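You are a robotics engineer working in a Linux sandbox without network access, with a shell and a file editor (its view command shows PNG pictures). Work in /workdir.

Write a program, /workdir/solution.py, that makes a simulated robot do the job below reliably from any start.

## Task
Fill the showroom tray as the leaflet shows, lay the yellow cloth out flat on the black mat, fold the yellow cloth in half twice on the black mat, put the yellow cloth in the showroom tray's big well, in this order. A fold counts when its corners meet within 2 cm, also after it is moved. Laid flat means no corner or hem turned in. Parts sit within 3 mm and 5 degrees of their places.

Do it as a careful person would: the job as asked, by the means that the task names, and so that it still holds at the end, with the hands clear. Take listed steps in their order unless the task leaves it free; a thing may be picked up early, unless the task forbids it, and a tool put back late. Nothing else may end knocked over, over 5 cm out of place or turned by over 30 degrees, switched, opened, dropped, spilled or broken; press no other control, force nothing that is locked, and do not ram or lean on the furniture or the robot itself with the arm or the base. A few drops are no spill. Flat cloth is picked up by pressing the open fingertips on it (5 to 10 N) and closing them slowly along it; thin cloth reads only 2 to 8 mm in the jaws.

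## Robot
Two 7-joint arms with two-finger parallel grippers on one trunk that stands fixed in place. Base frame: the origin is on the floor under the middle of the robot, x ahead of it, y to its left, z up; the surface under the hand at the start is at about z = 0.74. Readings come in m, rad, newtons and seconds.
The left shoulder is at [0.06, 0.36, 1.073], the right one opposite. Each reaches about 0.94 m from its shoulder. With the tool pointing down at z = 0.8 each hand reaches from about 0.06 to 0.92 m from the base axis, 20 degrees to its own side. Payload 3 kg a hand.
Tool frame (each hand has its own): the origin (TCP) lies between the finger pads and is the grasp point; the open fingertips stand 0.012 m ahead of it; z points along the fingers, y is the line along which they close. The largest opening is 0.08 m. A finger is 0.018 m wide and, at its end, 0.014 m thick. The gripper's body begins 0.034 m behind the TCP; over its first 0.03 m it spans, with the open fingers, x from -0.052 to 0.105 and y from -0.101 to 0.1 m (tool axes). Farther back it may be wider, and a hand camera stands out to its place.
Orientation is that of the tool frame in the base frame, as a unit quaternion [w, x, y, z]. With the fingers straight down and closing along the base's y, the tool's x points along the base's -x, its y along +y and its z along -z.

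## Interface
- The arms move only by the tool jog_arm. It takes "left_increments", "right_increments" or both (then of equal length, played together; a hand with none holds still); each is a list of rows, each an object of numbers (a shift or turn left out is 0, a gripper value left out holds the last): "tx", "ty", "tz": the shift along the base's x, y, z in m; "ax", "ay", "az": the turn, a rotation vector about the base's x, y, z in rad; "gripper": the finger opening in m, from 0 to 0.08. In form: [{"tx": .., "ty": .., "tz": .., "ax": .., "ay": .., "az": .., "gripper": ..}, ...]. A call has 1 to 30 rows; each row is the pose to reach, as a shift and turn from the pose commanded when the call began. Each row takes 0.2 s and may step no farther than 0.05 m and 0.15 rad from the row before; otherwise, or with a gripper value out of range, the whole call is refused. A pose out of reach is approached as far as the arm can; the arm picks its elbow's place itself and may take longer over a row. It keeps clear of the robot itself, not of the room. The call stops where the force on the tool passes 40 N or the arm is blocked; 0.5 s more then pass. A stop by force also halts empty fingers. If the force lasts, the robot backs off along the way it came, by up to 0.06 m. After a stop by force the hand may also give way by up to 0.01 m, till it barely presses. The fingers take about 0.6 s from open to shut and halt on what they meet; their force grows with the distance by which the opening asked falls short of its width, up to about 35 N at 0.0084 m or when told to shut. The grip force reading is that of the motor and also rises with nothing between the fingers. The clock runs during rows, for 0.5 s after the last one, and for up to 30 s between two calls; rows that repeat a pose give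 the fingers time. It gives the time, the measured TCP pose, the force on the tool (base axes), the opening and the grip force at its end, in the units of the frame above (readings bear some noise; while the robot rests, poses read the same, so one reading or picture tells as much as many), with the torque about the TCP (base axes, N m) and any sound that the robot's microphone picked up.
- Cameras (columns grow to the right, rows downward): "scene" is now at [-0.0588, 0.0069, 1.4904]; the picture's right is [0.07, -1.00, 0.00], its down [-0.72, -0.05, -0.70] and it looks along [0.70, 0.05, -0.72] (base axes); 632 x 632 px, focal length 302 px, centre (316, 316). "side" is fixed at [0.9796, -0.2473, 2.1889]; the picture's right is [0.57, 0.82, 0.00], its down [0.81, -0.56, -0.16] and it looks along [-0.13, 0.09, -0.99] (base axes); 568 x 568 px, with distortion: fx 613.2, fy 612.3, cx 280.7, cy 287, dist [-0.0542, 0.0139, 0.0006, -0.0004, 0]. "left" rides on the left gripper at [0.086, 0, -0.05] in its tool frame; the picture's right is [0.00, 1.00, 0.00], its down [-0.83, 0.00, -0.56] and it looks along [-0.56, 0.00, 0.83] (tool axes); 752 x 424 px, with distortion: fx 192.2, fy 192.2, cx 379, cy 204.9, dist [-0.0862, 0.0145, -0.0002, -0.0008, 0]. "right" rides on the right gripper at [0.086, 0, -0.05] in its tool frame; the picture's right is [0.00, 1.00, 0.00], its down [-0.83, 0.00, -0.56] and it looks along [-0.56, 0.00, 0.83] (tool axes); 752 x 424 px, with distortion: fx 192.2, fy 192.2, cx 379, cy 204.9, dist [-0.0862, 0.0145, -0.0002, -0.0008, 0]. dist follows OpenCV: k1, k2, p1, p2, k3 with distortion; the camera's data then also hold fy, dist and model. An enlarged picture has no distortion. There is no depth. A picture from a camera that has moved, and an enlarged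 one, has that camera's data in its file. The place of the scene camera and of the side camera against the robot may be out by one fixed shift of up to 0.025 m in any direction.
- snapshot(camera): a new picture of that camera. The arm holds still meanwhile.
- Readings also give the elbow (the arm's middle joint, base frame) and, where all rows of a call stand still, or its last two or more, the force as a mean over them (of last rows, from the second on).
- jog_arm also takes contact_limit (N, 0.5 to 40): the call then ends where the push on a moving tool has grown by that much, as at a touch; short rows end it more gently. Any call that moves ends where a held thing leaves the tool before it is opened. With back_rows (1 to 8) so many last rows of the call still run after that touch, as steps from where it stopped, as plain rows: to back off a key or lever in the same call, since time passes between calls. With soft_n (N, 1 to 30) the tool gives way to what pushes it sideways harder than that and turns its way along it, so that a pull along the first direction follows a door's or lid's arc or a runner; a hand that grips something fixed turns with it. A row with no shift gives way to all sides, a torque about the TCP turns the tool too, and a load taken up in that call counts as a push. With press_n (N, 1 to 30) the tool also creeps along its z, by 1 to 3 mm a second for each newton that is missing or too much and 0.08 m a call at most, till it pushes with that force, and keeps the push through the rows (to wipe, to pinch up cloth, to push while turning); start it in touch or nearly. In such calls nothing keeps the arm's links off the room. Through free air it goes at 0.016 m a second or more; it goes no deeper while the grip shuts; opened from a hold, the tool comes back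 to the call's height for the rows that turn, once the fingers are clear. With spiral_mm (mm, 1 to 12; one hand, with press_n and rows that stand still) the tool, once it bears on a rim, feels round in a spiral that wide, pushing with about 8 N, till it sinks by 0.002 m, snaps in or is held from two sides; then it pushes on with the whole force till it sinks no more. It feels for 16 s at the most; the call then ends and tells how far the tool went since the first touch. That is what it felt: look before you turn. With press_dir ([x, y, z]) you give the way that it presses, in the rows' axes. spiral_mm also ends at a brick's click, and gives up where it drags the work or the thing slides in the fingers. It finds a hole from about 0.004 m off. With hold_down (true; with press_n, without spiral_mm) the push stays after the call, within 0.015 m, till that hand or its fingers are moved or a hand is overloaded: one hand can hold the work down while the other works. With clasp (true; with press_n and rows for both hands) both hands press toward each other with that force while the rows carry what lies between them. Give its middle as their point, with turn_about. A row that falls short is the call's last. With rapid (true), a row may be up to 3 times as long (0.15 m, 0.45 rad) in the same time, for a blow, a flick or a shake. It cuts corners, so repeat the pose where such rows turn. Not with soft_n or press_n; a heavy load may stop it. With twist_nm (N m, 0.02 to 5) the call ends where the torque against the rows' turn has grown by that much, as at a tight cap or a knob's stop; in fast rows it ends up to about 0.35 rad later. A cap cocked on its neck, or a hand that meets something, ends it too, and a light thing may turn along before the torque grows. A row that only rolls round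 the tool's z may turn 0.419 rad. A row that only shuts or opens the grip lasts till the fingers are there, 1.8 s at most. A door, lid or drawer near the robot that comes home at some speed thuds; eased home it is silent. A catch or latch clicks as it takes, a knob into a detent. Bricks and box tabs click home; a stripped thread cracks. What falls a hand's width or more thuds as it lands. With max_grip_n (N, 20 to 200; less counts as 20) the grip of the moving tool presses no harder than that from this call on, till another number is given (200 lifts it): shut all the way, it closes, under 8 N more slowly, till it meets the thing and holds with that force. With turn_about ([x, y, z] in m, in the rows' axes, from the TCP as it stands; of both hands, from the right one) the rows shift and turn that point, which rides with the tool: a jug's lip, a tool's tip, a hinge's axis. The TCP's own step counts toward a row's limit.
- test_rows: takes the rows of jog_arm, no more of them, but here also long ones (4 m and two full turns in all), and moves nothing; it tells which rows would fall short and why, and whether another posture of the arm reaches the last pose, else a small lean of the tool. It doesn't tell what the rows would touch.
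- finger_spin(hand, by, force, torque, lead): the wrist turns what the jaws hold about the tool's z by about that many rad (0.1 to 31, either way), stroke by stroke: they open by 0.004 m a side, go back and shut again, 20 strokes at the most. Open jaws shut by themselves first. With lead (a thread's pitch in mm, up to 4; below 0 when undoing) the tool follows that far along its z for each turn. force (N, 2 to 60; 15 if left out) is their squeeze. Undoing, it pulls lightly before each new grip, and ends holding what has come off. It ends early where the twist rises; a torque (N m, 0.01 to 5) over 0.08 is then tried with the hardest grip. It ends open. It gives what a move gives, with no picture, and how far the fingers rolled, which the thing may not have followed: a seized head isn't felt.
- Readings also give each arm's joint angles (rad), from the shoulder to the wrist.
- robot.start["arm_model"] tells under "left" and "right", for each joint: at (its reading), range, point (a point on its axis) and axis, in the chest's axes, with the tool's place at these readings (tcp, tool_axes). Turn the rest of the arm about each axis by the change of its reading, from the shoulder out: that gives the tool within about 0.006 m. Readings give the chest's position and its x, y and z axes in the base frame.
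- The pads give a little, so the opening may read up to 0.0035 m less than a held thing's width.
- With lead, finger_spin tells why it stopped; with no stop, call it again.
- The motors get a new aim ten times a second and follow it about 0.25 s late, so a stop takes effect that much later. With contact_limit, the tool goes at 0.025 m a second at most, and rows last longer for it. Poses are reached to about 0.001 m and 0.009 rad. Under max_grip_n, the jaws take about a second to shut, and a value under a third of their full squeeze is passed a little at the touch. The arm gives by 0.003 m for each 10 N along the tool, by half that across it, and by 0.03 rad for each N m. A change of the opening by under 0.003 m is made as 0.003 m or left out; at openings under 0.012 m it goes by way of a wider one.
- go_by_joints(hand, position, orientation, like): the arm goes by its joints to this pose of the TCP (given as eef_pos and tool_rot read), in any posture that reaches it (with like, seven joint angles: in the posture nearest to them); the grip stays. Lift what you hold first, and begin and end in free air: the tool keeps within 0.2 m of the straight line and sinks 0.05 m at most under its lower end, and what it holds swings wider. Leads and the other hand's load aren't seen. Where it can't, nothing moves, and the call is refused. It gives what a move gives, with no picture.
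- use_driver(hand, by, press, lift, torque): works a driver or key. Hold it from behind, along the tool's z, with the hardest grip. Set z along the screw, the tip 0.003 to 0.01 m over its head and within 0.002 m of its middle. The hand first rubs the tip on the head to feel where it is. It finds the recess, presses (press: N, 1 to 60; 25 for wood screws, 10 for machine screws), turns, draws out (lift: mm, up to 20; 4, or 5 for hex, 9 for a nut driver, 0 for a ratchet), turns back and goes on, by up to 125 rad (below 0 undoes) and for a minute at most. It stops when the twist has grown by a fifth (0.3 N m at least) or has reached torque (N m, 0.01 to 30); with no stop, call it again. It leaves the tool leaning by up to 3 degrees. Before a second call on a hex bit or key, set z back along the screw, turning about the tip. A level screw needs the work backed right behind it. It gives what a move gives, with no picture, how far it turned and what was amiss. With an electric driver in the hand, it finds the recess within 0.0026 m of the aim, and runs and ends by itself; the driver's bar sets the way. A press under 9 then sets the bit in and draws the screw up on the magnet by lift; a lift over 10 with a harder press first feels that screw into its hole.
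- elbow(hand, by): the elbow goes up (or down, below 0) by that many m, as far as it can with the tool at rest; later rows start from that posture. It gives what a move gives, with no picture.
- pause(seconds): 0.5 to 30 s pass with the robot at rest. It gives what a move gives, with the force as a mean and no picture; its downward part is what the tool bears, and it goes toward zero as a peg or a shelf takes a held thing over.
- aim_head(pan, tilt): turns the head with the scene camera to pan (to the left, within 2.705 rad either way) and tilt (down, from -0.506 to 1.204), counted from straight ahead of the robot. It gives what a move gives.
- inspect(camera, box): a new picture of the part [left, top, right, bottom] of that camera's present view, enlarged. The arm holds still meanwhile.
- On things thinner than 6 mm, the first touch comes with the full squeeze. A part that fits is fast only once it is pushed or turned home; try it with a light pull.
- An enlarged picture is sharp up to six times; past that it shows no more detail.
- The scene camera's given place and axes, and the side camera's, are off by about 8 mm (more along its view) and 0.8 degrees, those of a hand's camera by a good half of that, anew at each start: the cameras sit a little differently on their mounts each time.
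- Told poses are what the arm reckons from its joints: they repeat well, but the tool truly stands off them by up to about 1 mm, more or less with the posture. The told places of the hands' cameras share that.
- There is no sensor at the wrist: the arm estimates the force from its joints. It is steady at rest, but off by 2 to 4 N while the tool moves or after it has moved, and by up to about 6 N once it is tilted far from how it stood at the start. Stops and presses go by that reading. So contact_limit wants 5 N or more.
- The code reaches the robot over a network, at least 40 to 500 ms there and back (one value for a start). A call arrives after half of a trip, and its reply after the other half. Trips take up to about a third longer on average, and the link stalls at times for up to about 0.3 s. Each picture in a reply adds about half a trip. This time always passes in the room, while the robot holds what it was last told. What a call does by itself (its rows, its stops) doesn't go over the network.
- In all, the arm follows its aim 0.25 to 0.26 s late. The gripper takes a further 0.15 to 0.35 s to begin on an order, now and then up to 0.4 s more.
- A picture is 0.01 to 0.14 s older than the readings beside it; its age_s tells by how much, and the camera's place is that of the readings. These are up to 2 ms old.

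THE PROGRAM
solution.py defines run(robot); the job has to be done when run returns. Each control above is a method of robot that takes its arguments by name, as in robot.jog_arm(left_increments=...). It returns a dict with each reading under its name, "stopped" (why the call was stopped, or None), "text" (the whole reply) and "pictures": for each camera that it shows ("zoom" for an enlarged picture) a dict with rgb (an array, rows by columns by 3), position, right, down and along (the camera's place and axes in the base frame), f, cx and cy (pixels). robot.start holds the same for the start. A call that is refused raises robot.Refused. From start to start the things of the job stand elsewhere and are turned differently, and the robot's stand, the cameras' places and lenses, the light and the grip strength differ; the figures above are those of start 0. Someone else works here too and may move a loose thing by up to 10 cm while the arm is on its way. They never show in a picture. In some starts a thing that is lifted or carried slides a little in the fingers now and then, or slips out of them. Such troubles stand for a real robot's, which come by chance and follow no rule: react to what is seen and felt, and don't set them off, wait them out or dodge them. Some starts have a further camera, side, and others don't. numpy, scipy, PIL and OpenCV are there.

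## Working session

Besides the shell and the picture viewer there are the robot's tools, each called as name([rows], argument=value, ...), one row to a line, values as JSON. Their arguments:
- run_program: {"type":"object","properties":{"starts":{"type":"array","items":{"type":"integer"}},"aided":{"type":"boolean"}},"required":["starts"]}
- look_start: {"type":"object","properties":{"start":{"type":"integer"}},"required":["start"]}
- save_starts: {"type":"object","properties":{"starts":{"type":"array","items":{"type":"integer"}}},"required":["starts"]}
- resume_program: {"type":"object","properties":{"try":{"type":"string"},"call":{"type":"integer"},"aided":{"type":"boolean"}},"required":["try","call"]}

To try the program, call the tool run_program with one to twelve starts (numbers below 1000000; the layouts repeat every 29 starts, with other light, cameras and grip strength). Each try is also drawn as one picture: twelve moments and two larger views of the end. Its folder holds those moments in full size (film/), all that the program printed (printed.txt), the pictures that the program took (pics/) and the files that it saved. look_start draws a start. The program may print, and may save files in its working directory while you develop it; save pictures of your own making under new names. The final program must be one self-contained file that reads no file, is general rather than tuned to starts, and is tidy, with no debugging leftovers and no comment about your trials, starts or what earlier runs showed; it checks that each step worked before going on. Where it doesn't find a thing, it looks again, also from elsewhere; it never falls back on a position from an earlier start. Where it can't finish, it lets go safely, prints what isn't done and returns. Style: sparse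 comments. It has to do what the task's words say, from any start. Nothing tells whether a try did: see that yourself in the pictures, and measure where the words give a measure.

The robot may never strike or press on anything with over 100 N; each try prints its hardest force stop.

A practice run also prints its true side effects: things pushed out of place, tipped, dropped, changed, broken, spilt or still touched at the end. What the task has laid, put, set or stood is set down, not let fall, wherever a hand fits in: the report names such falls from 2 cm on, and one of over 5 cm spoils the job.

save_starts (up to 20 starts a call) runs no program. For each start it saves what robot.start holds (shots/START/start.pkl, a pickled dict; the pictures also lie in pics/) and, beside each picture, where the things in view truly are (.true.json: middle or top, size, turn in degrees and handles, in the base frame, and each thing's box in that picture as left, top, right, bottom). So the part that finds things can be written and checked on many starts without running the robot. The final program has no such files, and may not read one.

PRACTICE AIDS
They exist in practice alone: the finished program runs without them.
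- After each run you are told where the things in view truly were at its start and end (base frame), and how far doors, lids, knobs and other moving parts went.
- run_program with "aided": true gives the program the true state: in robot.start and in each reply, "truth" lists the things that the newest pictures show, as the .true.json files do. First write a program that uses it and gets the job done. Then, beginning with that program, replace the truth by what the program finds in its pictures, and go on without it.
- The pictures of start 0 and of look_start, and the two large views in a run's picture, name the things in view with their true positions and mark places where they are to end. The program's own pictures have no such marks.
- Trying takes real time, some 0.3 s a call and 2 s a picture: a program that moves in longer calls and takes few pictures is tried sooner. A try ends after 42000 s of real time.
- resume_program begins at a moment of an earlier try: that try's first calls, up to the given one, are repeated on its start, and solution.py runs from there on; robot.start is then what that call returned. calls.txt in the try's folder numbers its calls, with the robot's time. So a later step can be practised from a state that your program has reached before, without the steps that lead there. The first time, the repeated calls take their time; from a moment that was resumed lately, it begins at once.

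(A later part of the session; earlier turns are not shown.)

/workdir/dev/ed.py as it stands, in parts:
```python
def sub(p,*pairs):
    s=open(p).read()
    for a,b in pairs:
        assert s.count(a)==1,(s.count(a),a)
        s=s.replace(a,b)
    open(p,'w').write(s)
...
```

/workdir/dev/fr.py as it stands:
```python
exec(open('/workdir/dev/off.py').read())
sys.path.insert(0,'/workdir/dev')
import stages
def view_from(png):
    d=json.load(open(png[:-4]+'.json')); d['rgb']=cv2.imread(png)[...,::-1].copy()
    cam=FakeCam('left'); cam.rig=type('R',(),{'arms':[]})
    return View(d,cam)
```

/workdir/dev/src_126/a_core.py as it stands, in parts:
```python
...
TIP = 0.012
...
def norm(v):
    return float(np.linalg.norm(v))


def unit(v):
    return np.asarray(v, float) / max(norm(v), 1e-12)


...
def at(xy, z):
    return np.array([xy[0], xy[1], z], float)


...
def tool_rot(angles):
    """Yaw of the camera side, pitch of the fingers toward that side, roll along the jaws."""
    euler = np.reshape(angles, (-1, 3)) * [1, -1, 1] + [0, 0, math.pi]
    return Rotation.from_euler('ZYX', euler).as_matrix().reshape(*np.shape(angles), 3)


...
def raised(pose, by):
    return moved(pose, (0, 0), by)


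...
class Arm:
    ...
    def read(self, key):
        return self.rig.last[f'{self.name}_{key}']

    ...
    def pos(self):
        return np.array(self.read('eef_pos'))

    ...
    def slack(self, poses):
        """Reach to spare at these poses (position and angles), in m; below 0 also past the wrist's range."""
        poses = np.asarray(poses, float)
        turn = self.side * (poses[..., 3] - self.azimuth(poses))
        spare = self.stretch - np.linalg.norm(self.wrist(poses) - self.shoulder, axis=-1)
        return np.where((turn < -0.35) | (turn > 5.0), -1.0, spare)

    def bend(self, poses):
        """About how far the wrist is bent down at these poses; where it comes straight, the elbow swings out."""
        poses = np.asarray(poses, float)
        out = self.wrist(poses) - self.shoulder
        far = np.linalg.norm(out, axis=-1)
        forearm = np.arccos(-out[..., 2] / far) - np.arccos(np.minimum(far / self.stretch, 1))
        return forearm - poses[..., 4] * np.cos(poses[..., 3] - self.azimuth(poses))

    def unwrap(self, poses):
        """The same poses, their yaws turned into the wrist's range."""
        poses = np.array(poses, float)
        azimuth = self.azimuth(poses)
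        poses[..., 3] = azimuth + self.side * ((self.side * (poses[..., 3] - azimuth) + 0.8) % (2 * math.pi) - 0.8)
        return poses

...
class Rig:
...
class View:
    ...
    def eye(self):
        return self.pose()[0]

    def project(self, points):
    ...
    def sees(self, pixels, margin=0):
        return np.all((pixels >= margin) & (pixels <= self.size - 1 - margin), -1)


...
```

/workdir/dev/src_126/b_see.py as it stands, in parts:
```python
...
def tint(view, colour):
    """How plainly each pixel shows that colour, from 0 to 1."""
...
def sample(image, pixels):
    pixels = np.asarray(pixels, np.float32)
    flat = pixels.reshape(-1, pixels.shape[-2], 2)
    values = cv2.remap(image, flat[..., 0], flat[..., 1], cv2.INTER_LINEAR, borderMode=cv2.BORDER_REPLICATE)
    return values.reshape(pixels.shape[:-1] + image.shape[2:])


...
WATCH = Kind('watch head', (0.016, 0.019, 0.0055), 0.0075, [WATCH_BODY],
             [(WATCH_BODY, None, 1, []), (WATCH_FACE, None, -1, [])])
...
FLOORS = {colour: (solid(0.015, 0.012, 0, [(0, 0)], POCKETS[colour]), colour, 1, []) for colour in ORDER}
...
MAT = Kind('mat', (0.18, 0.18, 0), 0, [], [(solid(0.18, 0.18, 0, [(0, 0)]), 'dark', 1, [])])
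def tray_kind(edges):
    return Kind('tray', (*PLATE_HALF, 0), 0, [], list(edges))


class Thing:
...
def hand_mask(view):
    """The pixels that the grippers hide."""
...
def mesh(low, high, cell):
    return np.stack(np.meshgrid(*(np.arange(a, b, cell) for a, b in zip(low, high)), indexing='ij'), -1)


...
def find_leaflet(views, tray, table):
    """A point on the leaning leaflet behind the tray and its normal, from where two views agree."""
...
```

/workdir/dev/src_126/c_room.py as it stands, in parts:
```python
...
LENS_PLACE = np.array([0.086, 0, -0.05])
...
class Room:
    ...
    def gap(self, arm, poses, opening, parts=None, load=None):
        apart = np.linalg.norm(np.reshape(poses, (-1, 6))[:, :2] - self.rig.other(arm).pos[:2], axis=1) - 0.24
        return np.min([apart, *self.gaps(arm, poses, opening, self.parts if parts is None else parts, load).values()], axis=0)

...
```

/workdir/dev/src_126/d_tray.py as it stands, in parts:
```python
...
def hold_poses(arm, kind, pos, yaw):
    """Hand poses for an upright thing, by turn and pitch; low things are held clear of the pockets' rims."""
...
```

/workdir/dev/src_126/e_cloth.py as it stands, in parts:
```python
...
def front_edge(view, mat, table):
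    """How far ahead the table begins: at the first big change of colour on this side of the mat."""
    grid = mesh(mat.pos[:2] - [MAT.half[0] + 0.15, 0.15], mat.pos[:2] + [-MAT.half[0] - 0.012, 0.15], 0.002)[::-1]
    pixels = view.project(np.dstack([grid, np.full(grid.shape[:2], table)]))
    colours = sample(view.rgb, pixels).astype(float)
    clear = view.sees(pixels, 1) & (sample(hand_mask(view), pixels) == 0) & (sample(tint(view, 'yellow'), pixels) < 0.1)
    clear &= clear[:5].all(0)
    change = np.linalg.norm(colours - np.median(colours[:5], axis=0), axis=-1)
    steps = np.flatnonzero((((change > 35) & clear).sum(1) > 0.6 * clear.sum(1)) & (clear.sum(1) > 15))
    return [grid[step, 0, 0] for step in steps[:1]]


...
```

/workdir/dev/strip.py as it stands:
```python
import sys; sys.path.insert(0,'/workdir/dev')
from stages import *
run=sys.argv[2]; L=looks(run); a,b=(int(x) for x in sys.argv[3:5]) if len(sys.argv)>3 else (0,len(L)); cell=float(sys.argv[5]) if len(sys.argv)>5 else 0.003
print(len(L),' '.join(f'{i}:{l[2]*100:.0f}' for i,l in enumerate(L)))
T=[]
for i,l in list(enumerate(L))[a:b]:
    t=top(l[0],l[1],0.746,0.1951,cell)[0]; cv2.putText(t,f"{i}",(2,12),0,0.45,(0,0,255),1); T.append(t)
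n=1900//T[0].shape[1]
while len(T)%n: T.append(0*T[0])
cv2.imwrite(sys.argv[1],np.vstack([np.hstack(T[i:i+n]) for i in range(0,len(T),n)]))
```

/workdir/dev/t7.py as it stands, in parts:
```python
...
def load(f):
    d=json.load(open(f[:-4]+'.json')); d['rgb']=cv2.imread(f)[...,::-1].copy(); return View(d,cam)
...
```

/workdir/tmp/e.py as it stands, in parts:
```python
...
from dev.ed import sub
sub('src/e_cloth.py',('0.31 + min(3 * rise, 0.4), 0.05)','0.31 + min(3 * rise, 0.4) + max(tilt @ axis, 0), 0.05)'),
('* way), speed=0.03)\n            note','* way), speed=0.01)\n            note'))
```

View /tmp/f252.png

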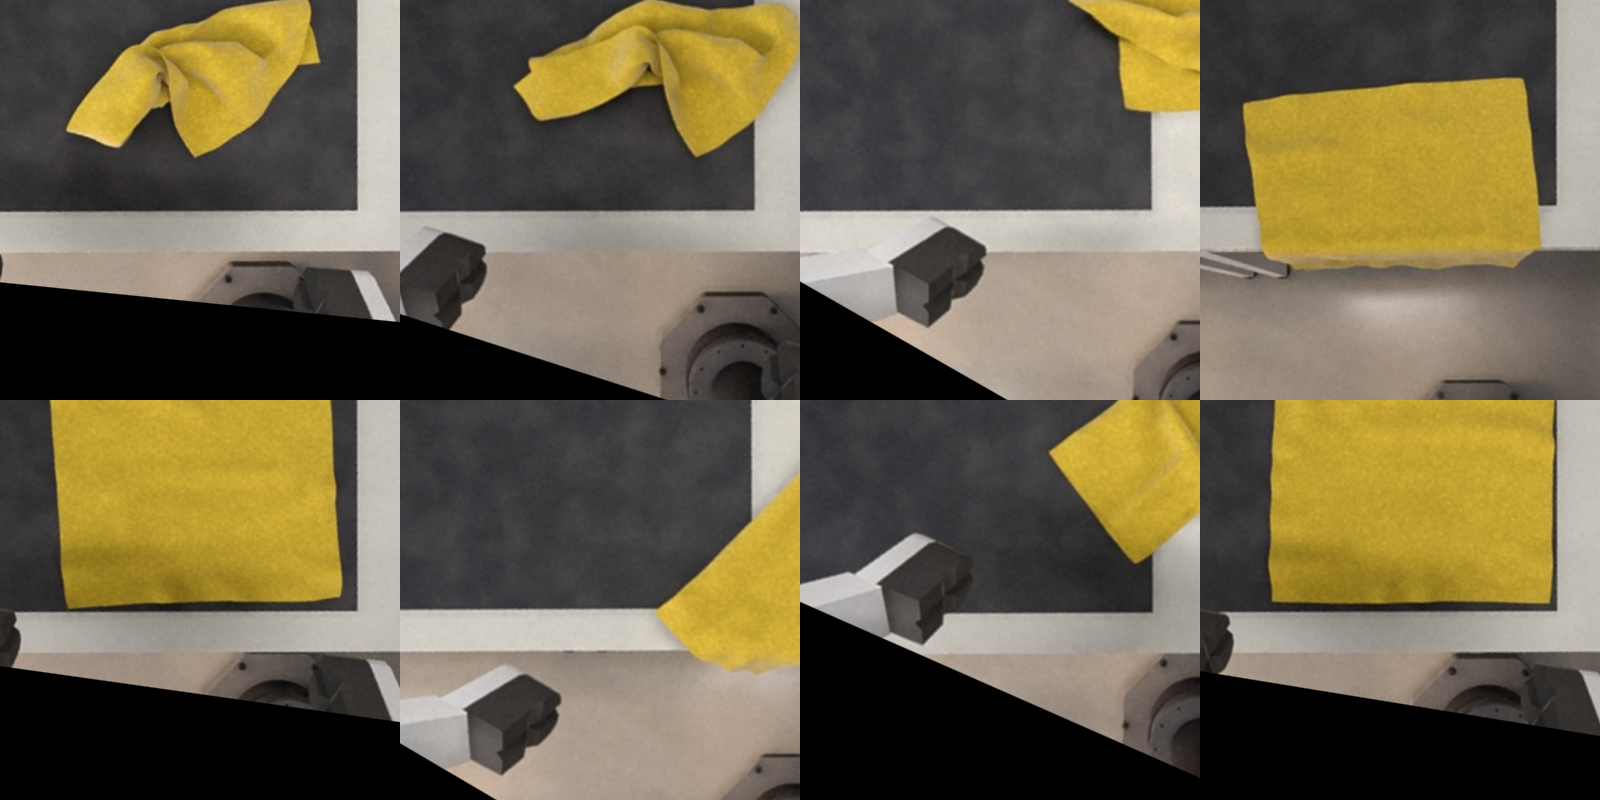

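```bash
cd /workdir; cat >> dev/fr.py <<'E'
CAM=np.array([[0,1,0],[-0.829,0,-0.559],[-0.559,0,0.829]]).T
_vf=view_from
def view_from(png):
    v=_vf(png); R=v.told_rot@CAM.T; v.hands={'left':(v.told_pos-R@LENS_PLACE,R,0.08)}; return v
E
cat > /tmp/f2.py <<'E'
exec(open('/workdir/dev/fr.py').read())
from multiprocessing import Pool
def one(run):
    out=[]
    try: pngs=sorted(glob.glob(run+'/pics/*_zoom.png'),key=lambda p:int(p.split('/')[-1].split('_')[0]))
    except Exception: return run,out
    mat=None
    for png in pngs:
        d=json.load(open(png[:-4]+'.json'))
        if abs(d['position'][2]-1.092)>0.006 or d['along'][2]>-0.8: continue
        v=view_from(png)
        if mat is None:
            e=v.eye[:2]; m=e+0.1*unit(e-[0.06,0.36]); mat=np.round((m-[0.03,0.04])/0.05)*0.05+[0.03,0.04]
        grid = mesh(mat - [0.18 + 0.15, 0.15], mat + [-0.18 - 0.012, 0.15], 0.002)[::-1]
        pixels = v.project(np.dstack([grid, np.full(grid.shape[:2], 0.74)]))
        colours = sample(v.rgb, pixels)
        clear = v.sees(pixels, 1) & (sample(hand_mask(v), pixels) == 0) & (sample(tint(v, 'yellow'), pixels) < 0.1)
        out.append((png,mat,grid[:,0,0],colours,clear,front_edge(v,Thing(MAT,'black',at(mat,0.742)),0.74)))
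        if len(out)>=14: break
    return run,out
runs=[r for r in sorted(glob.glob('runs/*')) if r.split('/')[1].split('_')[0].isdigit() and int(r.split('/')[1].split('_')[0])>=100]
with Pool(os.cpu_count()) as p: R=dict(p.map(one,runs))
pickle.dump({k:v for k,v in R.items() if v},open('/tmp/fronts.pkl','wb')); print(len(R),sum(map(len,R.values())))
E
nproc; time python3 /tmp/f2.py
cat > /tmp/f3.py <<'E'
import pickle,numpy as np
R=pickle.load(open('/tmp/fronts.pkl','rb'))
def prof(colours,clear):
    c=colours.astype(float); both=clear[2:]&clear[:-2]; d=c[2:]-c[:-2]
    return np.array([np.linalg.norm(np.median(row[ok],axis=0)) if ok.sum()>15 else 0 for row,ok in zip(d,both)])
for run,L in R.items():
    if len(L)<4: continue
    old=[int(round((m[0]-0.18-o[0])*1000)) for _,m,x,c,cl,o in L if o]
    new=[]
    for _,m,x,c,cl,o in L[:8]:
        p=prof(c,cl); k=p.argmax(); q=p.copy(); q[max(k-3,0):k+4]=0
        if p[k]>0: new.append('%d(%d/%d)'%(round((m[0]-0.18-x[k+1])*1000),p[k],q.max()))
    print(run[5:],'old',int(np.median(old)) if old else None,max(old,default=0),'|',*new)
E
python3 /tmp/f3.py
```

```text
2
107 1093
101_start173 old 45 46 | 44(83/9) 44(63/8) 44(80/8) 44(210/50) 44(87/45) 44(60/6) 44(61/6) 44(46/7)
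101_start174 old 38 44 | 38(88/32) 36(75/7) 38(67/8) 36(98/6) 58(32/11) 38(79/26) 36(48/10) 36(94/6)
101_start175 old 37 38 | 36(58/11) 36(44/7) 36(102/8) 36(111/6) 36(65/5) 36(96/6) 36(116/7) 36(64/5)
101_start176 old 38 40 | 38(115/42) 38(104/10) 36(107/3) 36(105/3) 38(195/26) 38(107/13) 36(113/4) 38(165/25)
101_start177 old 40 42 | 38(105/44) 38(71/5) 40(64/2) 42(228/40) 38(99/8) 40(110/3) 42(172/55) 42(181/50)
101_start178 old 40 40 | 40(71/6) 38(90/8) 38(102/8) 38(92/8) 38(234/44) 38(92/43) 40(125/4) 40(213/60)
101_start180 old 38 38 | 36(108/12) 38(104/6) 36(107/6) 36(102/5) 36(267/41) 36(95/7) 36(106/6) 36(272/47)
105_start180 old 38 38 | 36(159/8) 36(101/6) 36(88/6) 36(88/6) 36(87/6)
106_start179 old 44 46 | 42(75/6) 42(82/3) 46(161/29) 42(86/16) 42(65/5) 44(108/3) 46(167/38)
106_start181 old 38 40 | 38(114/67) 38(101/3) 38(166/21) 38(112/43) 38(127/3) 40(190/18)
106_start182 old 46 46 | 46(73/12) 44(79/6) 44(77/6) 42(169/40) 46(77/9) 46(71/5) 44(69/6) 40(196/47)
106_start183 old 41 44 | 42(65/16) 42(65/5) 40(108/16) 42(67/12) 42(65/5) 38(122/16) 42(69/40) 40(101/3)
106_start184 old 43 96 | 42(43/4) 42(61/8) 42(53/3) 42(136/17) 42(44/40) 98(31/26) 42(44/11) 42(108/6)
106_start186 old 44 44 | 44(96/6) 44(125/15) 42(101/9) 42(118/12) 42(115/12) 42(260/45) 44(109/13) 42(102/10)
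106_start187 old 44 46 | 42(114/9) 42(109/13) 44(93/5) 44(101/6) 42(214/55) 42(104/20) 42(108/3) 44(202/64)
113_start188 old 48 50 | 48(92/8) 46(92/4) 46(198/26) 48(86/6) 46(69/5) 46(100/4) 46(189/23) 48(85/6)
113_start189 old 45 46 | 44(76/2) 44(45/8) 46(114/5) 46(120/5) 44(243/45) 44(73/14) 44(46/5) 44(74/10)
113_start190 old 48 48 | 48(94/5) 46(76/5) 48(156/31) 48(91/6) 46(99/5) 46(75/5) 48(147/25) 48(79/6)
113_start191 old 38 40 | 36(109/54) 38(97/6) 38(91/5) 38(96/6) 38(109/6) 38(95/5) 38(96/5) 38(94/6)
113_start193 old 40 40 | 38(96/15) 38(83/5) 40(82/8) 38(84/5) 38(78/4) 40(83/5) 38(74/5) 36(188/33)
116_start180 old 38 38 | 36(141/7) 36(153/8) 54(35/14) 36(154/8) 52(33/13) 36(143/7) 50(29/12) 36(129/7)
118_start193 old 40 40 | 38(86/12) 38(66/6) 36(100/7) 36(96/7) 38(79/7) 38(72/6) 38(88/5) 36(200/36)
119_start194 old 40 42 | 40(87/14) 40(72/7) 40(115/5) 40(223/43) 42(103/48) 40(124/3) 40(118/6) 40(125/5)
119_start195 old 40 42 | 40(79/5) 40(84/8) 36(179/41) 40(81/15) 38(99/4) 36(161/53)
119_start196 old 48 48 | 46(74/7) 46(55/4) 46(49/4) 46(53/4) 46(50/5) 46(169/38) 46(84/12) 46(61/10)
119_start197 old 45 46 | 44(64/2) 46(114/9) 46(142/7) 46(154/7) 46(158/9) 44(275/52) 44(97/96) 44(103/15)
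119_start198 old 43 46 | 44(84/5) 44(60/4) 38(193/38) 44(84/6) 42(94/3) 40(166/49)
119_start199 old 44 46 | 42(108/10) 44(113/5) 44(99/5) 44(101/5) 44(103/4) 42(121/4) 44(103/4) 44(100/4)
119_start200 old 40 42 | 42(83/3) 40(92/4) 40(95/4) 40(97/5) 40(198/32) 42(93/28) 40(62/6) 40(101/3)
119_start201 old 42 42 | 40(104/10) 40(83/5) 40(90/5) 42(240/40) 40(138/11) 40(82/7) 40(136/6) 42(214/43)
120_start202 old 42 42 | 42(97/9) 42(83/3) 40(72/2) 40(75/2) 40(116/9) 42(95/9) 40(79/2) 40(85/9)
120_start203 old 37 38 | 36(81/33) 36(87/9) 36(73/5) 36(81/6) 36(75/5) 36(83/6) 36(207/34) 36(92/10)
120_start204 old 46 46 | 44(120/9) 44(112/3) 44(118/4) 44(126/3) 44(109/3) 44(124/3) 44(108/3) 44(105/63)
120_start205 old 42 42 | 42(85/13) 42(61/16) 40(87/3) 40(90/5) 40(73/5) 54(35/14) 42(80/13) 42(77/13)
120_start206 old 30 34 | 30(92/22) 30(71/9) 28(79/25) 32(156/27) 30(87/45) 32(98/3) 34(139/41)
120_start207 old 44 44 | 42(101/5) 44(124/6) 44(110/5) 44(101/6) 44(113/6) 42(122/7) 42(99/5) 42(112/6)
120_start208 old 40 40 | 38(77/47) 40(112/10) 38(165/32) 38(109/18) 38(58/26) 38(123/4) 40(191/33)
120_start209 old 40 42 | 38(75/8) 40(63/5) 40(79/8) 42(197/32) 40(86/11) 40(102/3) 44(185/46)
120_start210 old 46 48 | 46(88/24) 46(79/3) 46(69/6) 46(82/3) 44(193/30) 46(104/90) 46(75/4) 46(128/5)
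120_start211 old 44 46 | 44(90/12) 44(70/6) 44(196/28) 44(99/9) 44(98/13) 44(112/13) 44(66/6) 44(104/4)
120_start212 old 40 42 | 38(78/12) 40(75/5) 40(80/7) 40(163/44) 38(88/21) 40(90/3) 42(167/46)
120_start213 old 42 54 | 42(64/3) 42(101/12) 42(136/9) 42(137/8) 42(98/8) 42(136/12) 42(244/36) 42(74/6)
121_start214 old 39 40 | 38(136/14) 38(136/15) 38(114/2) 38(125/3) 40(99/4) 38(114/3) 38(123/9) 38(113/3)
121_start215 old 42 44 | 40(69/3) 42(58/8) 42(58/4) 42(169/35) 40(70/70) 40(61/3) 42(151/38)
121_start216 old 44 44 | 42(99/7) 42(105/73) 42(85/7) 42(168/1) 42(111/6) 42(125/8) 42(116/6) 42(112/6)
121_start217 old 42 44 | 42(117/9) 42(102/3) 40(192/28) 42(103/9) 40(112/6) 40(110/6) 42(99/6) 42(127/3)
121_start218 old 42 44 | 42(83/3) 40(69/6) 40(103/3) 38(86/2) 40(100/3) 40(88/5) 40(103/4) 40(108/3)
121_start219 old 46 46 | 46(120/7) 44(210/17) 44(101/5) 44(94/5) 46(192/17) 44(88/5) 46(148/3) 46(223/35)
121_start220 old 44 44 | 42(98/11) 42(89/5) 42(86/6) 42(85/6) 42(89/6) 42(193/56) 42(93/9) 42(68/6)
121_start221 old 44 46 | 42(81/4) 42(101/8) 44(77/6) 44(77/6) 44(76/6) 42(78/6) 44(198/41) 42(110/13)
121_start222 old 46 46 | 44(82/12) 44(70/5) 46(177/51) 46(83/11) 44(76/4) 46(159/30) 44(75/10) 44(82/5)
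121_start234 old 40 56 | 38(61/52) 38(54/8) 38(55/6) 38(35/4) 38(58/6) 38(35/3) 38(35/4) 38(46/3)
121_start236 old 48 48 | 48(81/12) 48(79/9) 46(77/5) 46(73/5) 48(69/5) 48(85/5) 48(72/6) 46(78/5)
121_start242 old 40 40 | 36(77/4) 38(84/7) 38(110/5) 38(116/6) 38(118/5) 38(115/5) 38(109/4) 38(88/4)
122_start223 old 40 40 | 40(77/69) 40(64/6) 40(101/5) 40(97/5) 40(91/6) 40(103/5) 38(94/6) 40(95/6)
122_start224 old 40 40 | 38(111/13) 38(108/5) 40(236/44) 38(117/11) 38(126/3) 40(213/50) 40(216/51)
122_start225 old 36 40 | 34(95/25) 36(57/3) 38(143/42) 34(87/43) 34(52/8) 36(113/3) 40(172/48)
122_start226 old 43 44 | 42(61/3) 42(62/4) 42(77/4) 42(77/3) 42(80/3) 40(140/29) 42(69/69) 42(37/8)
122_start227 old 40 42 | 38(98/9) 38(79/6) 38(73/5) 38(82/6) 40(176/37) 38(95/8) 40(71/5) 38(79/7)
122_start228 old 49 50 | 50(143/9) 48(112/7) 48(119/5) 48(112/6) 46(149/5) 48(103/6) 46(227/20) 50(122/10)
122_start229 old 46 46 | 46(119/5) 44(114/5) 42(243/33) 44(114/6) 44(138/4) 44(133/5) 44(132/5) 44(123/5)
122_start230 old 34 34 | 32(97/13) 32(75/3) 32(84/4) 32(91/4) 32(84/5) 32(86/4) 32(87/5) 34(93/2)
122_start231 old 38 40 | 36(107/13) 38(114/6) 38(134/9) 40(286/36) 36(99/58) 38(57/9) 36(71/15) 38(150/5)
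122_start232 old 44 46 | 44(95/4) 44(77/5) 42(78/5) 44(202/48) 44(89/49) 44(115/4) 44(207/60)
122_start233 old 42 42 | 38(73/10) 40(53/6) 40(115/5) 40(116/5) 40(117/5) 40(101/5) 40(98/5) 40(96/6)
122_start243 old 38 40 | 36(118/28) 36(126/74) 38(117/6) 38(127/5) 40(193/42) 36(112/87) 38(142/4) 42(198/51)
123_start196 old 71 72 | 42(5/3) 40(6/4) 38(4/3) 70(5/4)
124_start204 old 87 88 | 18(3/3) 18(3/3) 16(3/3) 16(3/3)
125_start235 old 48 48 | 46(85/55) 46(70/3) 46(76/2) 46(72/2) 46(76/3) 46(65/8) 46(77/3) 46(77/3)
125_start237 old 40 42 | 38(82/16) 42(101/5) 38(172/46) 40(96/15) 38(62/25) 38(84/3) 38(93/6) 38(164/54)
125_start239 old 46 48 | 46(91/23) 46(63/4) 46(70/12) 46(57/5) 46(56/6) 46(90/6) 46(61/4) 46(64/7)
125_start244 old 45 48 | 44(105/30) 46(108/16) 44(103/4) 44(124/4) 44(99/4) 42(112/3) 44(96/3) 44(121/5)
125_start245 old 34 38 | 36(78/10) 36(84/73) 36(67/5) 32(160/41) 36(88/16) 34(97/4) 34(76/6) 32(157/47)
125_start246 old 42 42 | 40(76/8) 42(62/3) 42(59/3) 40(127/12) 40(77/6) 40(86/1) 42(131/16)
125_start247 old 42 98 | 42(64/3) 42(41/5) 42(114/6) 42(140/5) 42(122/5) 42(151/6) 40(103/3) 42(103/6)
125_start248 old 42 42 | 40(140/7) 40(188/25) 40(127/6) 40(110/5) 40(118/5) 40(122/3) 42(194/41)
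125_start249 old 38 40 | 38(63/6) 36(64/3) 40(153/28) 36(68/6) 38(107/3) 38(77/5) 40(154/24) 42(142/20)
125_start250 old 46 46 | 44(84/4) 46(99/7) 46(104/5) 46(95/3) 44(94/5) 44(88/4) 46(84/3) 44(94/5)
125_start251 old 38 40 | 36(117/13) 38(90/5) 38(93/5) 40(222/34) 36(130/10) 38(118/3) 38(106/6) 38(109/5)
126_start240 old 46 104 | 42(45/9) 40(40/5) 40(186/61) 44(32/10) 40(58/5) 40(173/23) 40(37/7)
126_start241 old 36 40 | 34(87/7) 36(102/3) 34(95/4) 38(209/45) 34(85/6) 36(109/3) 36(82/6) 40(188/50)
126_start252 old 80 140 | 42(30/12) 42(11/4) 42(53/6) 42(141/14) 42(36/29) 42(125/7) 44(36/4) 44(44/2)
126_start253 old 46 46 | 44(84/8) 44(84/5) 44(182/39) 44(87/57) 46(102/3) 44(75/5) 48(182/51)
126_start254 old 47 48 | 46(96/57) 46(95/6) 48(71/7) 44(252/42) 48(119/23) 44(106/3) 44(195/54) 44(199/50)
126_start255 old 36 38 | 34(91/4) 36(118/6) 36(139/4) 36(130/3) 38(195/27) 34(91/3) 92(80/76) 34(75/8)
126_start256 old 40 42 | 38(94/7) 40(90/6) 40(90/6) 40(86/6) 40(89/7) 40(94/8) 40(94/7) 40(79/7)
126_start257 old 36 36 | 36(149/6) 36(131/5) 36(112/5) 36(116/4) 36(111/4) 36(106/4) 36(113/5) 36(113/4)
126_start259 old 38 38 | 36(94/11) 36(75/5) 36(76/5) 38(213/52) 36(98/9) 36(61/5) 36(89/6) 38(72/5)
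126_start260 old 42 42 | 40(83/16) 42(77/5) 40(93/4) 42(86/4) 38(193/35) 42(80/51) 40(87/5) 38(184/34)
126_start261 old 46 48 | 42(70/6) 44(82/4) 44(83/5) 46(193/36) 44(84/5) 44(96/3) 44(89/3) 44(54/7)
real	0m26.459s
user	0m38.071s
sys	0m1.559s
```

```bash
cd /workdir; python3 - <<'E'
import sys; sys.path.insert(0,'dev')
from ed import sub
sub('src/e_cloth.py',
("at the first big change of colour on this side of the mat","at the sharpest straight step of colour on this side of the mat"),
("[-MAT.half[0] - 0.012, 0.15], 0.002)[::-1]","[-MAT.half[0] - 0.018, 0.15], 0.002)"),
("""    clear &= clear[:5].all(0)
    change = np.linalg.norm(colours - np.median(colours[:5], axis=0), axis=-1)
    steps = np.flatnonzero((((change > 35) & clear).sum(1) > 0.6 * clear.sum(1)) & (clear.sum(1) > 15))
    return [grid[step, 0, 0] for step in steps[:1]]
""","""    steps = [norm(np.median(change[both], axis=0)) if both.sum() > 15 else 0
             for change, both in zip(colours[2:] - colours[:-2], clear[2:] & clear[:-2])]
    return [grid[np.argmax(steps), 0, 0] + 0.001] * (max(steps) > 20)
"""))
E
cat > /tmp/f4.py <<'E'
exec(open('/workdir/dev/fr.py').read())
R=pickle.load(open('/tmp/fronts.pkl','rb')); D=[]
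for run,L in R.items():
    if len(L)<4 or run[5:8] in('123','124','116'): continue
    old=[o[0] for *_,o in L if o]; new=[]; worst=[]
    for png,m,*_ in L:
        new+=front_edge(view_from(png),Thing(MAT,'black',at(m,0.742)),0.74); worst.append(np.median(new or [m[0]-0.22]))
    D.append(np.median(new)-np.median(old)); w=np.abs(np.array(worst)-np.median(new)).max()
    if abs(D[-1])>0.0021 or w>0.0041: print(run,D[-1],np.round(new,3))
print(len(D),np.median(D),np.percentile(D,[5,95]))
E
python3 /tmp/f4.py; ls shots | head -3; grep -n "def find_leaflet" -A32 src/b_see.py; grep -h -i "leaflet" runs/125_start24[4-8]/log.txt | head -5; grep -n "Kind(" src/b_see.py; tail -32 runs/126_start258/calls.txt | cut -c1-200; cat dev/mk.sh
```

```text
runs/126_start240 0.0030000000000000027 [0.507 0.509 0.509 0.505 0.509 0.509 0.509 0.507 0.505 0.507 0.507 0.507 0.507]
runs/126_start252 0.03700000000000003 [0.507 0.507 0.507 0.507 0.507 0.505 0.505 0.509 0.507 0.507 0.505 0.505]
87 0.0 [-0.001  0.001]
0
1
10
448:def find_leaflet(views, tray, table):
449-    """A point on the leaning leaflet behind the tray and its normal, from where two views agree."""
450-    greys = [cv2.GaussianBlur(view.rgb.mean(-1).astype(np.float32), (0, 0), 0.008 * view.focal[0]) for view in views]
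451-    across, up = np.meshgrid(np.linspace(-0.1, 0.16, 50), np.linspace(0.02, 0.2, 30))
452-
453-    def plane(p):
454-        return at(tray.world([p[0], 0, 0]), table), rot_z(tray.yaw + p[1]) @ rot_vec([0, p[2], 0])
455-
456-    def discord(p):
457-        foot, axes = plane(p)
458-        pixels = [view.project(foot + across[..., None] * axes[:, 1] + up[..., None] * axes[:, 2]) for view in views]
459-        shown = np.all([view.sees(px) & (sample(hand_mask(view), px) == 0) for view, px in zip(views, pixels)], axis=0)
460-        if shown.sum() < 400:
461-            return 0.0
462-        return -np.corrcoef([sample(grey, px)[shown] for grey, px in zip(greys, pixels)])[0, 1]
463-
464-    guess = min(itertools.product(np.arange(0.26, 0.42, 0.01), np.arange(-0.24, 0.25, 0.06), (0.35, 0.5)), key=discord)
465-    best = optimize.minimize(discord, guess, method='Nelder-Mead')
466-    foot, axes = plane(best.x)
467-    return (foot, -axes[:, 0]) if best.fun < -0.8 else None
106:PACK = Kind('strap pack', (0.019, 0.011, 0.032), 0, [PACK_BODY], [(PACK_BODY, None, 1, [])])
107:WATCH = Kind('watch head', (0.016, 0.019, 0.0055), 0.0075, [WATCH_BODY],
109:CHARGER = Kind('charger', (0.017, 0.017, 0.0065), 0.017, [CHARGER_BODY],
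111:BOTTLE = Kind('bottle', (0.014, 0.014, 0.04), 0.014, [np.r_[BOTTLE_FOOT, BOTTLE_SHOULDER], BOTTLE_CAP],
134:MAT = Kind('mat', (0.18, 0.18, 0), 0, [], [(solid(0.18, 0.18, 0, [(0, 0)]), 'dark', 1, [])])
138:    return Kind('tray', (*PLATE_HALF, 0), 0, [], list(edges))
204 355.1 s jog_arm
205 355.2 s inspect
206 356.8 s jog_arm
207 358.8 s jog_arm
208 360.2 s jog_arm
209 361.4 s jog_arm
210 361.5 s inspect
211 366.3 s jog_arm
212 366.4 s snapshot
213 366.6 s inspect
214 370.8 s jog_arm
215 373.4 s jog_arm
216 375.0 s jog_arm
217 376.6 s jog_arm
218 378.6 s jog_arm
219 378.7 s inspect
220 379.9 s jog_arm
221 380.1 s inspect
222 386.1 s jog_arm
223 386.2 s snapshot
224 386.4 s inspect
225 389.2 s jog_arm
226 390.8 s jog_arm
227 393.6 s jog_arm
228 398.8 s jog_arm
229 398.9 s inspect
230 402.6 s jog_arm
231 404.8 s jog_arm
232 406.4 s jog_arm
233 408.4 s jog_arm
234 408.5 s inspect
235 410.1 s jog_arm
#!/bin/bash
cd /workdir; cat src/*.py dev/dbg.py dev/hooks.py dev/bases_data.py dev/res.py $(for j in $@; do echo dev/$j.py; done) > solution.py; python3 -m py_compile solution.py; date
```

```bash
cd /workdir; cat > dev/far.py <<'E'
exec(open('/workdir/dev/fr.py').read())
class FR: start=pickle.load(open('/workdir/shots/0/start.pkl','rb'))
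rig=Rig(FR); room=Room(rig)
room.tray=Thing(tray_kind(FLOORS.values()),'x',np.array([0.638,-0.335,0.748])); room.mat=Thing(MAT,'black',np.array([0.73,0.24,0.742]))
rig.last=dict(rig.last,left_eef_pos=[0.6,0.55,0.98])
def leaflet_of(run,tray):
    pngs=sorted(glob.glob(run+'/pics/*_right.png'),key=lambda p:int(p.split('/')[-1].split('_')[0]))[:5]
    vs=[v for v in map(view_from,pngs) if abs(v.eye[2]-1.028)<0.01 and abs(v.eye[0]-tray.pos[0]-0.1)<0.01]
    return find_leaflet(vs[:2],tray,0.74)
E
cat > /tmp/g1.py <<'E'
exec(open('/workdir/dev/far.py').read())
room.leaflet=leaflet_of('runs/126_start258',room.tray); print(room.leaflet)
arm=rig.right; print(arm.shoulder,arm.stretch,arm.hand_length,arm.hand_offset)
part=Thing(WATCH,'purple',np.array([0.96,-0.185,0.7455]),math.radians(-4))
top=at(part.pos,0.756)
for yaw in (0.2,0,-0.5,-1.05,-1.57):
  for p in (0.3,0.6,0.7,0.8,0.9,1.0,1.1,1.2):
    an=np.array([yaw,p,0]); pose=arm.unwrap(np.r_[top-TIP*tool_rot(an)[:,2],an])
    print(yaw,p,'slack %.3f up %.3f gap %.3f bend %.2f'%(arm.slack(pose),arm.slack(raised(pose,0.09)),room.gap(arm,pose,0.003,[])[0],arm.bend(pose)))
  if yaw==0: break
P=hold_poses(arm,WATCH,part.pos,part.yaw); print(arm.slack(P)); print(room.gap(arm,P[0],0.05,[]))
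E
python3 /tmp/g1.py; python3 - <<'E'
import json,glob,numpy as np
X=[]
for f in glob.glob('/workdir/shots/*/pics/000_scene.true.json'):
    d=json.load(open(f)); d=d['things'] if isinstance(d,dict) and 'things' in d else d
    for t in d:
        if isinstance(t,dict) and t['name'].split()[-1] in('pack','head','charger','bottle'): X.append((t['centre'][0],t['centre'][1],t['name'],f.split('/')[3]))
X.sort(); print(len(X),X[-14:]); print(np.percentile([x[0] for x in X],[50,80,90,95,99]))
E
```

```text
(array([ 1.0064, -0.335 ,  0.74  ]), array([-0.8492, -0.0503,  0.5256]))
[ 0.06   -0.3601  1.0731] 0.7193439389327263 0.2070086 0.08798937166521872
0.2 0.3 slack -0.060 up -0.050 gap -0.002 bend 1.10
0.2 0.6 slack -0.025 up -0.008 gap 0.018 bend 0.72
0.2 0.7 slack -0.019 up 0.001 gap 0.011 bend 0.59
0.2 0.8 slack -0.015 up 0.007 gap 0.004 bend 0.46
0.2 0.9 slack -0.015 up 0.010 gap -0.009 bend 0.32
0.2 1.0 slack -0.018 up 0.010 gap -0.030 bend 0.19
0.2 1.1 slack -0.024 up 0.007 gap -0.047 bend 0.06
0.2 1.2 slack -0.033 up 0.001 gap -0.062 bend -0.07
0 0.3 slack -0.061 up -0.051 gap -0.000 bend 1.10
0 0.6 slack -0.026 up -0.009 gap 0.012 bend 0.73
0 0.7 slack -0.020 up -0.000 gap 0.008 bend 0.61
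0 0.8 slack -0.016 up 0.006 gap 0.004 bend 0.48
0 0.9 slack -0.015 up 0.010 gap -0.003 bend 0.35
0 1.0 slack -0.016 up 0.011 gap -0.018 bend 0.23
0 1.1 slack -0.019 up 0.009 gap -0.025 bend 0.13
0 1.2 slack -0.021 up 0.007 gap -0.023 bend 0.05
[[-0.1167 -0.0807 -0.0582 -0.0404 -0.028  -0.021 ]
 [-0.1167 -0.1076 -0.1029 -0.1    -0.0991 -0.1   ]
 [-0.1167 -0.1573 -0.1898 -0.2233 -0.2568 -0.2898]
 [-0.1167 -0.1282 -0.1387 -0.1504 -0.1632 -0.1768]]
[-0.0379 -0.018  -0.0018  0.0137  0.0058 -0.0008]
637 [(0.901, -0.097, 'orange strap pack', '1003'), (0.901, -0.097, 'orange strap pack', '17'), (0.902, -0.203, 'red watch head', '6'), (0.906, -0.16, 'small cleaner bottle', '1003'), (0.906, -0.16, 'small cleaner bottle', '17'), (0.907, -0.109, 'purple watch head', '1017'), (0.907, -0.109, 'purple watch head', '2'), (0.907, -0.106, 'orange strap pack', '1007'), (0.907, -0.106, 'orange strap pack', '21'), (0.91, -0.195, 'round watch charger', '1018'), (0.91, -0.195, 'round watch charger', '3'), (0.923, -0.236, 'green strap pack', '7'), (0.924, -0.305, 'orange strap pack', '1018'), (0.924, -0.305, 'orange strap pack', '3')]
[0.702 0.813 0.849 0.871 0.907]
```

```bash
cd /workdir; grep -n "^SIXTHS\|SIXTHS =" src/*.py; for s in 240 257 259; do python3 dev/strip.py /tmp/s$s.png runs/126_start$s 0 99 0.0022; done; python3 -c "
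import cv2,numpy as np
cv2.imwrite('/tmp/s3.png',np.vstack([cv2.imread(f'/tmp/s{s}.png') for s in (240,257,259)]))"; python3 dev/stages.py /tmp/st126.png $(ls -d runs/126_* | grep -v -e 252 -e 258)
```

```text
src/b_see.py:114:SIXTHS, QUARTER = np.arange(12) * math.pi / 6, math.pi / 2
28 0:29 1:61 2:63 3:106 4:27 5:26 6:24 7:28 8:29 9:27 10:48 11:57 12:49 13:45 14:59 15:47 16:52 17:60 18:69 19:102 20:90 21:75 22:105 23:28 24:27 25:26 26:25 27:26
38 0:29 1:45 2:51 3:45 4:38 5:38 6:41 7:44 8:33 9:31 10:34 11:49 12:50 13:34 14:43 15:40 16:29 17:38 18:56 19:67 20:67 21:99 22:84 23:89 24:65 25:98 26:99 27:87 28:71 29:100 30:102 31:102 32:27 33:25 34:25 35:25 36:25 37:26
52 0:32 1:42 2:59 3:71 4:97 5:54 6:54 7:52 8:76 9:71 10:102 11:100 12:103 13:102 14:86 15:99 16:100 17:101 18:28 19:26 20:26 21:26 22:27 23:48 24:58 25:84 26:72 27:102 28:101 29:103 30:103 31:28 32:20 33:20 34:27 35:46 36:47 37:42 38:49 39:36 40:41 41:39 42:40 43:67 44:67 45:98 46:100 47:102 48:27 49:25 50:25 51:26
runs/126_start240 28 [('782', np.float64(0.75)), ('792', np.float64(1.05)), ('847', np.float64(0.28)), ('863', np.float64(0.27)), ('872', np.float64(0.26)), ('901', np.float64(0.25)), ('913', np.float64(0.26))]
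runs/126_start241 13 [('424', np.float64(0.68)), ('434', np.float64(0.95)), ('491', np.float64(0.25)), ('505', np.float64(0.25)), ('521', np.float64(0.22)), ('530', np.float64(0.22)), ('540', np.float64(0.22)), ('569', np.float64(0.3)), ('581', np.float64(0.28)), ('594', np.float64(0.28))]
runs/126_start253 8 [('429', np.float64(0.68)), ('438', np.float64(0.97)), ('496', np.float64(0.25)), ('509', np.float64(0.25)), ('526', np.float64(0.23)), ('556', np.float64(0.27))]
runs/126_start254 10 [('463', np.float64(0.71)), ('474', np.float64(1.06)), ('531', np.float64(0.28)), ('547', np.float64(0.26)), ('556', np.float64(0.26)), ('585', np.float64(0.22)), ('599', np.float64(0.22))]
runs/126_start255 12 [('460', np.float64(0.99)), ('472', np.float64(0.97)), ('529', np.float64(0.27)), ('542', np.float64(0.27)), ('558', np.float64(0.26)), ('586', np.float64(0.29))]
runs/126_start256 20 [('627', np.float64(1.02)), ('636', np.float64(1.03)), ('693', np.float64(0.28)), ('709', np.float64(0.29)), ('724', np.float64(0.28)), ('752', np.float64(0.25)), ('767', np.float64(0.25))]
runs/126_start257 38 [('910', np.float64(1.02)), ('919', np.float64(1.02)), ('975', np.float64(0.27)), ('990', np.float64(0.25)), ('999', np.float64(0.25)), ('1028', np.float64(0.25)), ('1040', np.float64(0.25)), ('1052', np.float64(0.26))]
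runs/126_start259 52 [('1234', np.float64(1.0)), ('1244', np.float64(1.02)), ('1302', np.float64(0.27)), ('1319', np.float64(0.25)), ('1328', np.float64(0.25)), ('1356', np.float64(0.26))]
runs/126_start260 14 [('532', np.float64(1.08)), ('541', np.float64(1.09)), ('597', np.float64(0.3)), ('613', np.float64(0.28)), ('622', np.float64(0.27)), ('651', np.float64(0.27))]
runs/126_start261 11 [('757', np.float64(0.99)), ('767', np.float64(0.98)), ('824', np.float64(0.25)), ('839', np.float64(0.24)), ('868', np.float64(0.28))]
```

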